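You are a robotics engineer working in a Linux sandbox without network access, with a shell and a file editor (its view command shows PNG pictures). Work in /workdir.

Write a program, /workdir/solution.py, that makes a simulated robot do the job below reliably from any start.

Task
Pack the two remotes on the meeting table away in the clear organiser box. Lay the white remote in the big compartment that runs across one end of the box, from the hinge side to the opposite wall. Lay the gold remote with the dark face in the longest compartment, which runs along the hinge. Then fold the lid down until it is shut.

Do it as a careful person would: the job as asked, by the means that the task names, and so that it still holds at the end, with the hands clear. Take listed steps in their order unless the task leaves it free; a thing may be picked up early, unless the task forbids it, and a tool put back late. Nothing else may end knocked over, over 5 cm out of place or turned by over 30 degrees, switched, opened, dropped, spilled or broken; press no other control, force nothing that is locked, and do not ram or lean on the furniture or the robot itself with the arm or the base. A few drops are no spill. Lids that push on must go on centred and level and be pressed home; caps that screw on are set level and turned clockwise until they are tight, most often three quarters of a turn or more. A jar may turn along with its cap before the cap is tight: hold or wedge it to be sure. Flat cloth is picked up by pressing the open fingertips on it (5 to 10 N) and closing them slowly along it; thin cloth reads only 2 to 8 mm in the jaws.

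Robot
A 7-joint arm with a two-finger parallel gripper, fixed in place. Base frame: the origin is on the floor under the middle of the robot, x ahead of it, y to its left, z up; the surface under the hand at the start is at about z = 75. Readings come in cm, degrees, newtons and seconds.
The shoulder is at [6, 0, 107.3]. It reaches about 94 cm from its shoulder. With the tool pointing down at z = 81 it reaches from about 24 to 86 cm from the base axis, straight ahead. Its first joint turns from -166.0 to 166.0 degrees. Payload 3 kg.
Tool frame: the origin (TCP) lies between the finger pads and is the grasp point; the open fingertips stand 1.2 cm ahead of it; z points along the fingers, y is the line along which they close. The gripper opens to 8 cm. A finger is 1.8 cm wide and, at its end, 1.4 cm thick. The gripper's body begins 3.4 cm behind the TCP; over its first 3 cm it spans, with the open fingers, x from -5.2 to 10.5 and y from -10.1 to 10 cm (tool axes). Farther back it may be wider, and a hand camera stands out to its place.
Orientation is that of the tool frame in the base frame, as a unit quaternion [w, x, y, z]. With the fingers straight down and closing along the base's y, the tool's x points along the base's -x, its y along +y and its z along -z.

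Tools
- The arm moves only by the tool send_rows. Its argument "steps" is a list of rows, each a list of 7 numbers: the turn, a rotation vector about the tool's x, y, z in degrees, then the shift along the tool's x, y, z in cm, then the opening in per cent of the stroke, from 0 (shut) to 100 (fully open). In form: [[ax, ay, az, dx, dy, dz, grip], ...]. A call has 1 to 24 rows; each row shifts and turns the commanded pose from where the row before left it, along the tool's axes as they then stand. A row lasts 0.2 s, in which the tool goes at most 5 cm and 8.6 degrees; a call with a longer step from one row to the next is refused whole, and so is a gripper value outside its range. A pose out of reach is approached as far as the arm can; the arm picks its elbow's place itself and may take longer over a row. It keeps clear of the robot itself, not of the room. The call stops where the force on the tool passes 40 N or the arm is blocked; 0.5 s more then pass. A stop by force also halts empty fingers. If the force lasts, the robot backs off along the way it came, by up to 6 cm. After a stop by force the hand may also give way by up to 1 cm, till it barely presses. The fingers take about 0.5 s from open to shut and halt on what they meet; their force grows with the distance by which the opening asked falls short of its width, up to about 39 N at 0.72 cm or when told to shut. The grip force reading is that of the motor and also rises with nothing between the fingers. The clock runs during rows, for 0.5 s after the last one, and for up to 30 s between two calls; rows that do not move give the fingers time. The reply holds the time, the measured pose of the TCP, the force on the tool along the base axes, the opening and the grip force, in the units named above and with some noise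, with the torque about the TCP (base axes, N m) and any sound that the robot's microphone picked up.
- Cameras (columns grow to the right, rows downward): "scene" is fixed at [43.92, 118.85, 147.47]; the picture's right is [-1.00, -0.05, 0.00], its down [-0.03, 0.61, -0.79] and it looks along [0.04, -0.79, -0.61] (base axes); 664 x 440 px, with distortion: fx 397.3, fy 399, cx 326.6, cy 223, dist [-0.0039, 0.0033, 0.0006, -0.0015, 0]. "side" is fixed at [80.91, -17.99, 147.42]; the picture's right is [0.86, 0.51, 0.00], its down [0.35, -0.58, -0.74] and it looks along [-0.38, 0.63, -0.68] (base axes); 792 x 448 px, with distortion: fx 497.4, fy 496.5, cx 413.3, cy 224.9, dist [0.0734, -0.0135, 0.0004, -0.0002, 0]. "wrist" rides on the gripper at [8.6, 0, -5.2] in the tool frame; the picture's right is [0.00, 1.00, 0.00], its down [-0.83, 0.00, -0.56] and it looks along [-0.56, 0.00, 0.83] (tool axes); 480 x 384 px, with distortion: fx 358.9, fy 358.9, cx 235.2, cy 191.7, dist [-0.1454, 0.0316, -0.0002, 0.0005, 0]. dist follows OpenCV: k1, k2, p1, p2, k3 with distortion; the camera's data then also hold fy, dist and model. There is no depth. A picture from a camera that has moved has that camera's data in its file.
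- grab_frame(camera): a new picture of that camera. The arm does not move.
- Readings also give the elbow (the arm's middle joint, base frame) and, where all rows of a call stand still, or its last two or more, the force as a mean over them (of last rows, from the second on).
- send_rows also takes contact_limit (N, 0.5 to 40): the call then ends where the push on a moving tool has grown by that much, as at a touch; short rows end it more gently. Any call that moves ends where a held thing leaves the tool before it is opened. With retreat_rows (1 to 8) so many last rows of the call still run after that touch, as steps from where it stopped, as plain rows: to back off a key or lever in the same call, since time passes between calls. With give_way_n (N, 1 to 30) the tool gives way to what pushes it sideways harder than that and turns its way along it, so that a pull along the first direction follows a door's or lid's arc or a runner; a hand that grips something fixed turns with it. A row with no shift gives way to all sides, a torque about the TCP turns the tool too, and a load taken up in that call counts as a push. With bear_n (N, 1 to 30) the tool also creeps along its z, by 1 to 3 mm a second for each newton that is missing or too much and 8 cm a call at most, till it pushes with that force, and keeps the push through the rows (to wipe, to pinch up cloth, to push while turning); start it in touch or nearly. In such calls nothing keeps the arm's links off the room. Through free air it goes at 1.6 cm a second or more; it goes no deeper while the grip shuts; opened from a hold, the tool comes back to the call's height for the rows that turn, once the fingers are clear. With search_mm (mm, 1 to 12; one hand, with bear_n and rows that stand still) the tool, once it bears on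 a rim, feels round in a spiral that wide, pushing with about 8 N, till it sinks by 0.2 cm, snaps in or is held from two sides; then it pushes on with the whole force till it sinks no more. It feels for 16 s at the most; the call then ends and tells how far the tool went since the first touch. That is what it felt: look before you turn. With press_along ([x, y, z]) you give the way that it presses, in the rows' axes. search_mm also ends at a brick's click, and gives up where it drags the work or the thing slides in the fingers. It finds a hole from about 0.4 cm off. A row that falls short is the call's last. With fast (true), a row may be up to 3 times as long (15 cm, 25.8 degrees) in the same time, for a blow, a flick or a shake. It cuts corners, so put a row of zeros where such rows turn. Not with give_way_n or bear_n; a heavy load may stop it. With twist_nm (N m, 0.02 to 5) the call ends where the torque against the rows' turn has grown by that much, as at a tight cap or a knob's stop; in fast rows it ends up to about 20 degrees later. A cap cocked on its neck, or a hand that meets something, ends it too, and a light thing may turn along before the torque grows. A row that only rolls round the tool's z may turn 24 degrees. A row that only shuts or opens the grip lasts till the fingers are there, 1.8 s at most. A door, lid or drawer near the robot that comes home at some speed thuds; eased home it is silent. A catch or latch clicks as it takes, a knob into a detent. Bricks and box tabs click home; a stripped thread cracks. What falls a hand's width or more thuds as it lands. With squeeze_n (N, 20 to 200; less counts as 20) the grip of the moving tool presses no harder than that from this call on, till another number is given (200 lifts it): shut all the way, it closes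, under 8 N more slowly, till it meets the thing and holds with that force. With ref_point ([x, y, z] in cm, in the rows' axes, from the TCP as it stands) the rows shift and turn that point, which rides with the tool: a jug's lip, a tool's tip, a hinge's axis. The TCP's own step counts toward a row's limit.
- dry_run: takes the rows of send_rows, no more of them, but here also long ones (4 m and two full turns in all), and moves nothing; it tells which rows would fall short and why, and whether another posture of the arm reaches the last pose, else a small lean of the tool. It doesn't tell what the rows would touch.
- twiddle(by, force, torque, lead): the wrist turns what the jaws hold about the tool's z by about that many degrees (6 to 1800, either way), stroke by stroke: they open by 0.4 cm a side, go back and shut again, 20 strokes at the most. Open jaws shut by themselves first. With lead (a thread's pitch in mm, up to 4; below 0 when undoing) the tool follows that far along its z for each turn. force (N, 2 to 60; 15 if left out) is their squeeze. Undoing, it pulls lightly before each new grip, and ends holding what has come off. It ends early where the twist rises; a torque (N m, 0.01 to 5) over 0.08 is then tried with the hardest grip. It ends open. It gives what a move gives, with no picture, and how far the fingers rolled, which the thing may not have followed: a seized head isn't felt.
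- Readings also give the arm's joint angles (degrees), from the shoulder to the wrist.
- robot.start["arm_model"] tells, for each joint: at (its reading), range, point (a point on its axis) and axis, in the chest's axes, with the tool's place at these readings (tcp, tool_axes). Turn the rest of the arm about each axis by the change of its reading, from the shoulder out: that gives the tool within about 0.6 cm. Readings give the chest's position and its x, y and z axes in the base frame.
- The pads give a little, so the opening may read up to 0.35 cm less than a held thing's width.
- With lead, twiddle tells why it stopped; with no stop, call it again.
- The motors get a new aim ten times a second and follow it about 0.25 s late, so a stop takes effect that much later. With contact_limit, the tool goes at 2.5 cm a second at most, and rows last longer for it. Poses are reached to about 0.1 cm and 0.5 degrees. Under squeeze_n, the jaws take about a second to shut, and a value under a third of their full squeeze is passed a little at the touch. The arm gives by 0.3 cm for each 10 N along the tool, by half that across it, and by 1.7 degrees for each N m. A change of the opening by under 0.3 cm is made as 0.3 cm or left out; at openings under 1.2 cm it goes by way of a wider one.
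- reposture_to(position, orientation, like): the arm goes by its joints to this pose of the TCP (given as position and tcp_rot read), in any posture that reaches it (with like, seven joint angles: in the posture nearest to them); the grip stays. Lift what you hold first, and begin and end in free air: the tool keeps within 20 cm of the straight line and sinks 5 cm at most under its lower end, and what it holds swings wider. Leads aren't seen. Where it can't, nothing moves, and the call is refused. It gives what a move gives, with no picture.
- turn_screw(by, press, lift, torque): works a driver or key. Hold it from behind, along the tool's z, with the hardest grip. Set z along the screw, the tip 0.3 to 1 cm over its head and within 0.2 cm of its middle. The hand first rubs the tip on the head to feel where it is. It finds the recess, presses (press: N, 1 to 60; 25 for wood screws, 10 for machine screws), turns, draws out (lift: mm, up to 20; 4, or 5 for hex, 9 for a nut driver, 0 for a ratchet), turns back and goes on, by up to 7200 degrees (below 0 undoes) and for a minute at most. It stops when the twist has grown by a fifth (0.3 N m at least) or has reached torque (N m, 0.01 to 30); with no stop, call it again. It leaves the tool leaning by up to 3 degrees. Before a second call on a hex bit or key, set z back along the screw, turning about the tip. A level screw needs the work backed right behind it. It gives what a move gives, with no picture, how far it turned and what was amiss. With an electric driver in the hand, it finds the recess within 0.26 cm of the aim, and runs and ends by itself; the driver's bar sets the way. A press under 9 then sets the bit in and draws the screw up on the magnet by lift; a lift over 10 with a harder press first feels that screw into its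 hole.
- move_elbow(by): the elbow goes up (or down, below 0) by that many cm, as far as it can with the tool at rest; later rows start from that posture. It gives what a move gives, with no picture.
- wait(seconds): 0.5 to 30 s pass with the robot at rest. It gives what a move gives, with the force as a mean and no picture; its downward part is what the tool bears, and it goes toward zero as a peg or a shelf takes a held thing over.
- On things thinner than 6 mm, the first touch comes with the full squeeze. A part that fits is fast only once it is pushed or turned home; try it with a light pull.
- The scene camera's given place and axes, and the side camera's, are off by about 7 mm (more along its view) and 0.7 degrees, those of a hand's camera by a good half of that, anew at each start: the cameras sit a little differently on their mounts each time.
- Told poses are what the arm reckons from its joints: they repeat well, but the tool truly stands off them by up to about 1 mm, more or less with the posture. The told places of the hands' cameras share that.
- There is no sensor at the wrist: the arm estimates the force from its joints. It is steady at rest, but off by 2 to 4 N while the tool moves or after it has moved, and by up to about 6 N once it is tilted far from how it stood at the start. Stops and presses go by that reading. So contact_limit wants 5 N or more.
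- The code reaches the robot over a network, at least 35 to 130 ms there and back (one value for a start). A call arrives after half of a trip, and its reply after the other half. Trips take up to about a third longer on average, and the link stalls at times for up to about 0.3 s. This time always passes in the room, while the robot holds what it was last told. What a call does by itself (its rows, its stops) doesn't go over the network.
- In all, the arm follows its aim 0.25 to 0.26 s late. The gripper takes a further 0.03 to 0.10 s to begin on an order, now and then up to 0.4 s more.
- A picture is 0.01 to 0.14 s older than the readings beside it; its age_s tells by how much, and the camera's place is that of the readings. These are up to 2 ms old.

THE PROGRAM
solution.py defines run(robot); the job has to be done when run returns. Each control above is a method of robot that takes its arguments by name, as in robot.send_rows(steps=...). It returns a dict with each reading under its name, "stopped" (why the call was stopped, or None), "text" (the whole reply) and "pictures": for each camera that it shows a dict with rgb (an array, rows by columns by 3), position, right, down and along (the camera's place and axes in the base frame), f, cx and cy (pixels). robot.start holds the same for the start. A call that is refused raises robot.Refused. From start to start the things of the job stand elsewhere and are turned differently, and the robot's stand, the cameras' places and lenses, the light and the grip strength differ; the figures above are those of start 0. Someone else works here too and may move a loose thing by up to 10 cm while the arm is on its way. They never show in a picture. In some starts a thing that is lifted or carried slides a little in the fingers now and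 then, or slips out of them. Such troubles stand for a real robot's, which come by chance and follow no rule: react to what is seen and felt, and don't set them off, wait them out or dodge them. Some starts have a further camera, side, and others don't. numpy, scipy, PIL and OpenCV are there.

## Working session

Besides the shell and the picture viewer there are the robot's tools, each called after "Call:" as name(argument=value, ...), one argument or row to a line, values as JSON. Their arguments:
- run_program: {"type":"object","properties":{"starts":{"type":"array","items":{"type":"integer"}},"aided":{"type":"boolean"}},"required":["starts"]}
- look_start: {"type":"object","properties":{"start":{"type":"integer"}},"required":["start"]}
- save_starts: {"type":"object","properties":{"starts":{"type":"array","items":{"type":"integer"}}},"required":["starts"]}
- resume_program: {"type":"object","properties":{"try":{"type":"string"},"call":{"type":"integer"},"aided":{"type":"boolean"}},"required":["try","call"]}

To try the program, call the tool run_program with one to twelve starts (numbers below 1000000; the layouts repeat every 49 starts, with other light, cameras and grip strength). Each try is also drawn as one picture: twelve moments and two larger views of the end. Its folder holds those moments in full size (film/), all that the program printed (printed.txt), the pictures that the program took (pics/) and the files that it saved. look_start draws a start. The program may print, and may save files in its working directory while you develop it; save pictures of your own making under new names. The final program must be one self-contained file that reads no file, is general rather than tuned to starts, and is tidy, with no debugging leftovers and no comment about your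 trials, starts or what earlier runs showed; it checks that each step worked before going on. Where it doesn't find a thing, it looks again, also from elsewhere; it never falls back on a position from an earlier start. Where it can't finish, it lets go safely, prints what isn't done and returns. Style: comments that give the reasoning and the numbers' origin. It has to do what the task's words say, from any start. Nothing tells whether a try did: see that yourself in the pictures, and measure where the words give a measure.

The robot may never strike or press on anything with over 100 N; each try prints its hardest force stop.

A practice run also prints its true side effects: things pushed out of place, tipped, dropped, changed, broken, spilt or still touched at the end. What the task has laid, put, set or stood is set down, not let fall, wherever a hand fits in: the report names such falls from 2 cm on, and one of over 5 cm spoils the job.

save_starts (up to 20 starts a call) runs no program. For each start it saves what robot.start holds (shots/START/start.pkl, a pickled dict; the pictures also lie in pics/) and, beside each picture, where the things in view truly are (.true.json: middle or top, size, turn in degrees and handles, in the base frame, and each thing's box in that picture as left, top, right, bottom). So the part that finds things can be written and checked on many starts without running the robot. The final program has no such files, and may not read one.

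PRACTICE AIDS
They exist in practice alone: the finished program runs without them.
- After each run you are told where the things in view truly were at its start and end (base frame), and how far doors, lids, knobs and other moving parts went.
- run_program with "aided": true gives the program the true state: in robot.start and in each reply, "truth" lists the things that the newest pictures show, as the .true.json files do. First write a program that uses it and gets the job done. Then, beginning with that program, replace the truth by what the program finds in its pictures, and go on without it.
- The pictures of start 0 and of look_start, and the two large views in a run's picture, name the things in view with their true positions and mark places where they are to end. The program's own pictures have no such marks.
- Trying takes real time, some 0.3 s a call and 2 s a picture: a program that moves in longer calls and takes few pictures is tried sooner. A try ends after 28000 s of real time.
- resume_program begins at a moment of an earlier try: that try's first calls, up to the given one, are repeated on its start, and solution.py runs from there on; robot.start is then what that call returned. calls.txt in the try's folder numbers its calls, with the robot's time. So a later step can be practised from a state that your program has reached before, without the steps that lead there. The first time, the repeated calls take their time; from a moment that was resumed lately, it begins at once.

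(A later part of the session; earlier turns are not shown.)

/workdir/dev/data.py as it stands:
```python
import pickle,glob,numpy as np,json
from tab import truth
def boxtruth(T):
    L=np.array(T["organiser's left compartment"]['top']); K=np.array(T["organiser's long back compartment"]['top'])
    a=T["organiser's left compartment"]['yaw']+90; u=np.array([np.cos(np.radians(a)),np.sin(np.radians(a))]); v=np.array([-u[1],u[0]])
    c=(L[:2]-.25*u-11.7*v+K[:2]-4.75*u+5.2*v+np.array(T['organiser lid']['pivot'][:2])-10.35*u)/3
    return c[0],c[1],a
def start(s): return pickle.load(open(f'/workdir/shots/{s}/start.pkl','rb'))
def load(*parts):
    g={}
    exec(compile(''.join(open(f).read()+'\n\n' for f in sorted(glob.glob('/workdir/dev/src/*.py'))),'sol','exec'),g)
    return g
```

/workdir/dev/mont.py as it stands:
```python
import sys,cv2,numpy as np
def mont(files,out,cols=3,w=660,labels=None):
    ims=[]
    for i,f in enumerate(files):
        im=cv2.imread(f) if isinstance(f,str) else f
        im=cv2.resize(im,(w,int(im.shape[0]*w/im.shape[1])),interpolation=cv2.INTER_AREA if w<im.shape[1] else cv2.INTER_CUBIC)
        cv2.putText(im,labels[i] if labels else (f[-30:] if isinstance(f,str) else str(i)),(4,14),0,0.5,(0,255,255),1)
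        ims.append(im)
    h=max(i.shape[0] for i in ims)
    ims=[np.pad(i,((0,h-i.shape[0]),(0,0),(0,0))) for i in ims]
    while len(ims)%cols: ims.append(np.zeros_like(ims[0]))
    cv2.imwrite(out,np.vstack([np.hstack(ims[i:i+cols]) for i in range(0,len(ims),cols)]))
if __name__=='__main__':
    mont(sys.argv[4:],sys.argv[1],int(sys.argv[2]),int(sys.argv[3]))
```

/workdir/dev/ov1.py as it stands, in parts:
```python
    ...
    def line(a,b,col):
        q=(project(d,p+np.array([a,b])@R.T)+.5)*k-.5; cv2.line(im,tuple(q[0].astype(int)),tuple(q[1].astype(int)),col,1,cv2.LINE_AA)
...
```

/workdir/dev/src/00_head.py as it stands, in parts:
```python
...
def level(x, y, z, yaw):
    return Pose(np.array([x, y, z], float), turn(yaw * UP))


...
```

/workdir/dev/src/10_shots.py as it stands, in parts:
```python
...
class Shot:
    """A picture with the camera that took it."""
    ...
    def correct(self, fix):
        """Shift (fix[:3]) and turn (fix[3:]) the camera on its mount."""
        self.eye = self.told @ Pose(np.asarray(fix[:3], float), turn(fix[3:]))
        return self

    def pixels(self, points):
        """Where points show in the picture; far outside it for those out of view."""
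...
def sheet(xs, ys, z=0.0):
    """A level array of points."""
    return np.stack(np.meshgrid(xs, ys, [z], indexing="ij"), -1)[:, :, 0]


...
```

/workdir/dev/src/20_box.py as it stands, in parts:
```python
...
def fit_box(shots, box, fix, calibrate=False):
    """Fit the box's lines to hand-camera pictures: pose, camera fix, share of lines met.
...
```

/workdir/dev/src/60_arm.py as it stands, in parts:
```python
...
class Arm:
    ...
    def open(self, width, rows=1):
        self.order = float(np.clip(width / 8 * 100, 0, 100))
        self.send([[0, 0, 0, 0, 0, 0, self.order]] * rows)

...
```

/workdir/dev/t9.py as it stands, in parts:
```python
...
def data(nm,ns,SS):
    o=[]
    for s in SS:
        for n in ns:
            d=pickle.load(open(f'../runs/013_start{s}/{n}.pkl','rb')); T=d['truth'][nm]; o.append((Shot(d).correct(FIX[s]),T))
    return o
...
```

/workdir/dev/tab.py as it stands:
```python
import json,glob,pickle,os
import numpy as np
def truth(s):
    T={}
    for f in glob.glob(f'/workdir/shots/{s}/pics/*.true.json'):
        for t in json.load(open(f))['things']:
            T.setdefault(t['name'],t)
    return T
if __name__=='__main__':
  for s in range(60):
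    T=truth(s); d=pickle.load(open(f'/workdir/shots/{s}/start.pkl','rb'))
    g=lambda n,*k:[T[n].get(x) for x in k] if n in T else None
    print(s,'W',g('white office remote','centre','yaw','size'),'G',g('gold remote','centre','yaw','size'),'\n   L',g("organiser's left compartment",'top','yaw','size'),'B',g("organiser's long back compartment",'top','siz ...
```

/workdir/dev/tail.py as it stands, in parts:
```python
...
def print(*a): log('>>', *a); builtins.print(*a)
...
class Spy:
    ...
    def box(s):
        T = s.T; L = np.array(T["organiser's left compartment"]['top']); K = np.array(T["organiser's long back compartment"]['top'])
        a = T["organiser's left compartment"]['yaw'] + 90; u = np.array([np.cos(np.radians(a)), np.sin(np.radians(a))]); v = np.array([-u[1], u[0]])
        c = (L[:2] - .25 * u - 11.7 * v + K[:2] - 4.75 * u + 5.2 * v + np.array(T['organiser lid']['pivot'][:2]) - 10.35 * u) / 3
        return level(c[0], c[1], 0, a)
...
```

```bash
cd /workdir && cat runs/016_start46/log.txt | cut -c1-400; tail -5 runs/016_start46/calls.txt; python3 -c "
import pickle;s=pickle.load(open('shots/46/start.pkl','rb'));print(s['arm_model']); print(s.keys())"
```

```text
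#1 t23.4  open n1 p[47.16, 24.89, 107.14] F[0.1, -0.7, 0.9] w0.0 q[100, -26, -63, 130, -26, 66, 20]   []
     lid -0.0 box [59.1 31. ] -1 | [15.5 10.8 75.9] -100 0 | [-23.1 -18.3  75.9] 126 0
gap [-0.47] -6.404291319682301
#2 t28.7  go n22 p[72.65, 34.91, 107.14] F[0.2, 1.0, 0.2] w0.0 q[164, -66, -93, 70, -71, 86, -102]   []
#3 t29.5  go n8 p[72.65, 34.9, 107.14] F[0.3, 1.5, 0.5] w0.0 q[164, -66, -93, 70, -71, 86, -102]   []
8 19.3 s send_rows
9 22.5 s send_rows
10 23.4 s send_rows
11 28.7 s send_rows
12 29.5 s send_rows
{'at': [66.51, -18.16, 2.22, 112.48, 0.64, 85.57, 68.89], 'range': [[-164.0, 164.0], [-99.0, 99.0], [-164.0, 164.0], [6.0, 174.0], [-164.0, 164.0], [-33.0, 179.0], [-209.0, 119.0]], 'point': [[6.0, 0.0, 0.0], [6.0, 0.0, 0.0], [2.08, -9.03, 30.03], [4.9, -1.72, 32.6], [19.03, 34.54, 37.92], [19.03, 34.54, 37.92], [22.26, 42.74, 27.23]], 'axis': [[0.0, 0.0, 1.0], [-0.9171, 0.3985, 0.0], [-0.1242, -0.2858, 0.9502], [-0.9311, 0.3645, -0.0121], [0.3643, 0.9282, -0.0756], [-0.9309, 0.3653, -0.001], [0.0015, 0.0011, -1.0]], 'slides': [False, False, False, False, False, False, False], 'tcp': [22.27, 42.75, 17.23], 'tool_axes': [[-1.0, 0.0054, -0.0015], [0.0054, 1.0, 0.0011], [0.0015, 0.0011, -1.0]]}
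dict_keys(['stopped', 'text', 't', 'position', 'tcp_rot', 'ft_force', 'moment', 'grip_width', 'gripper_force', 'joint angles', 'elbow', 'chest position', 'chest axes', 'pictures', 'arm_model'])
```

```bash
cd /workdir/dev && cat > t12.py <<'E'
import pickle,cv2
from data import *
from mont import mont
G=load(); globals().update(G)
ims=[]
for f in ('p010_wrist','p013_wrist'):
    d=pickle.load(open(f'../runs/015_start46/{f}.pkl','rb')); sh=Shot(d); x,y,a=boxtruth(d['truth']); box=level(x,y,0,a)
    b2,fix,met=fit_box([sh],box,np.zeros(6)); print(box.p,box.yaw,b2.p,b2.yaw,met)
    sh.correct(np.zeros(6))
    for z in (81.6,):
        pts=box(sheet(np.arange(-12,-3,0.02),np.arange(-6,12,0.02),z))
        im=cv2.remap(d['rgb'][:,:,::-1].copy(),sh.pixels(pts).astype(np.float32),None,cv2.INTER_CUBIC)
        for k in range(0,900,50): cv2.line(im,(k,0),(k,8),(0,255,255),1); cv2.putText(im,str(-6+k//50),(k,22),0,0.4,(0,255,255))
        for k in range(0,450,50): cv2.line(im,(0,k),(8,k),(0,255,255),1); cv2.putText(im,str(-12+k//50),(10,k+4),0,0.4,(0,255,255))
        ims.append(im)
for f in ('014_start1/p004_wrist','014_start12/p004_wrist'):
    import glob
    g=sorted(glob.glob('../runs/'+f.split('/')[0]+'/p*_wrist.pkl'))[0]
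    ims.append(pickle.load(open(g,'rb'))['rgb'][:,:,::-1].copy())
mont(ims,'m1.png',2,760)
E
python3 t12.py
```

```text
[59.11296575 30.95629481  0.        ] -1.0 [59.07280086 30.7796603   0.        ] -1.5911595156984681 0.6927083333333334
[59.11296575 30.95629481  0.        ] -1.0 [58.4688576  30.82737775  0.        ] -2.2034899149987313 0.16666666666666666
```

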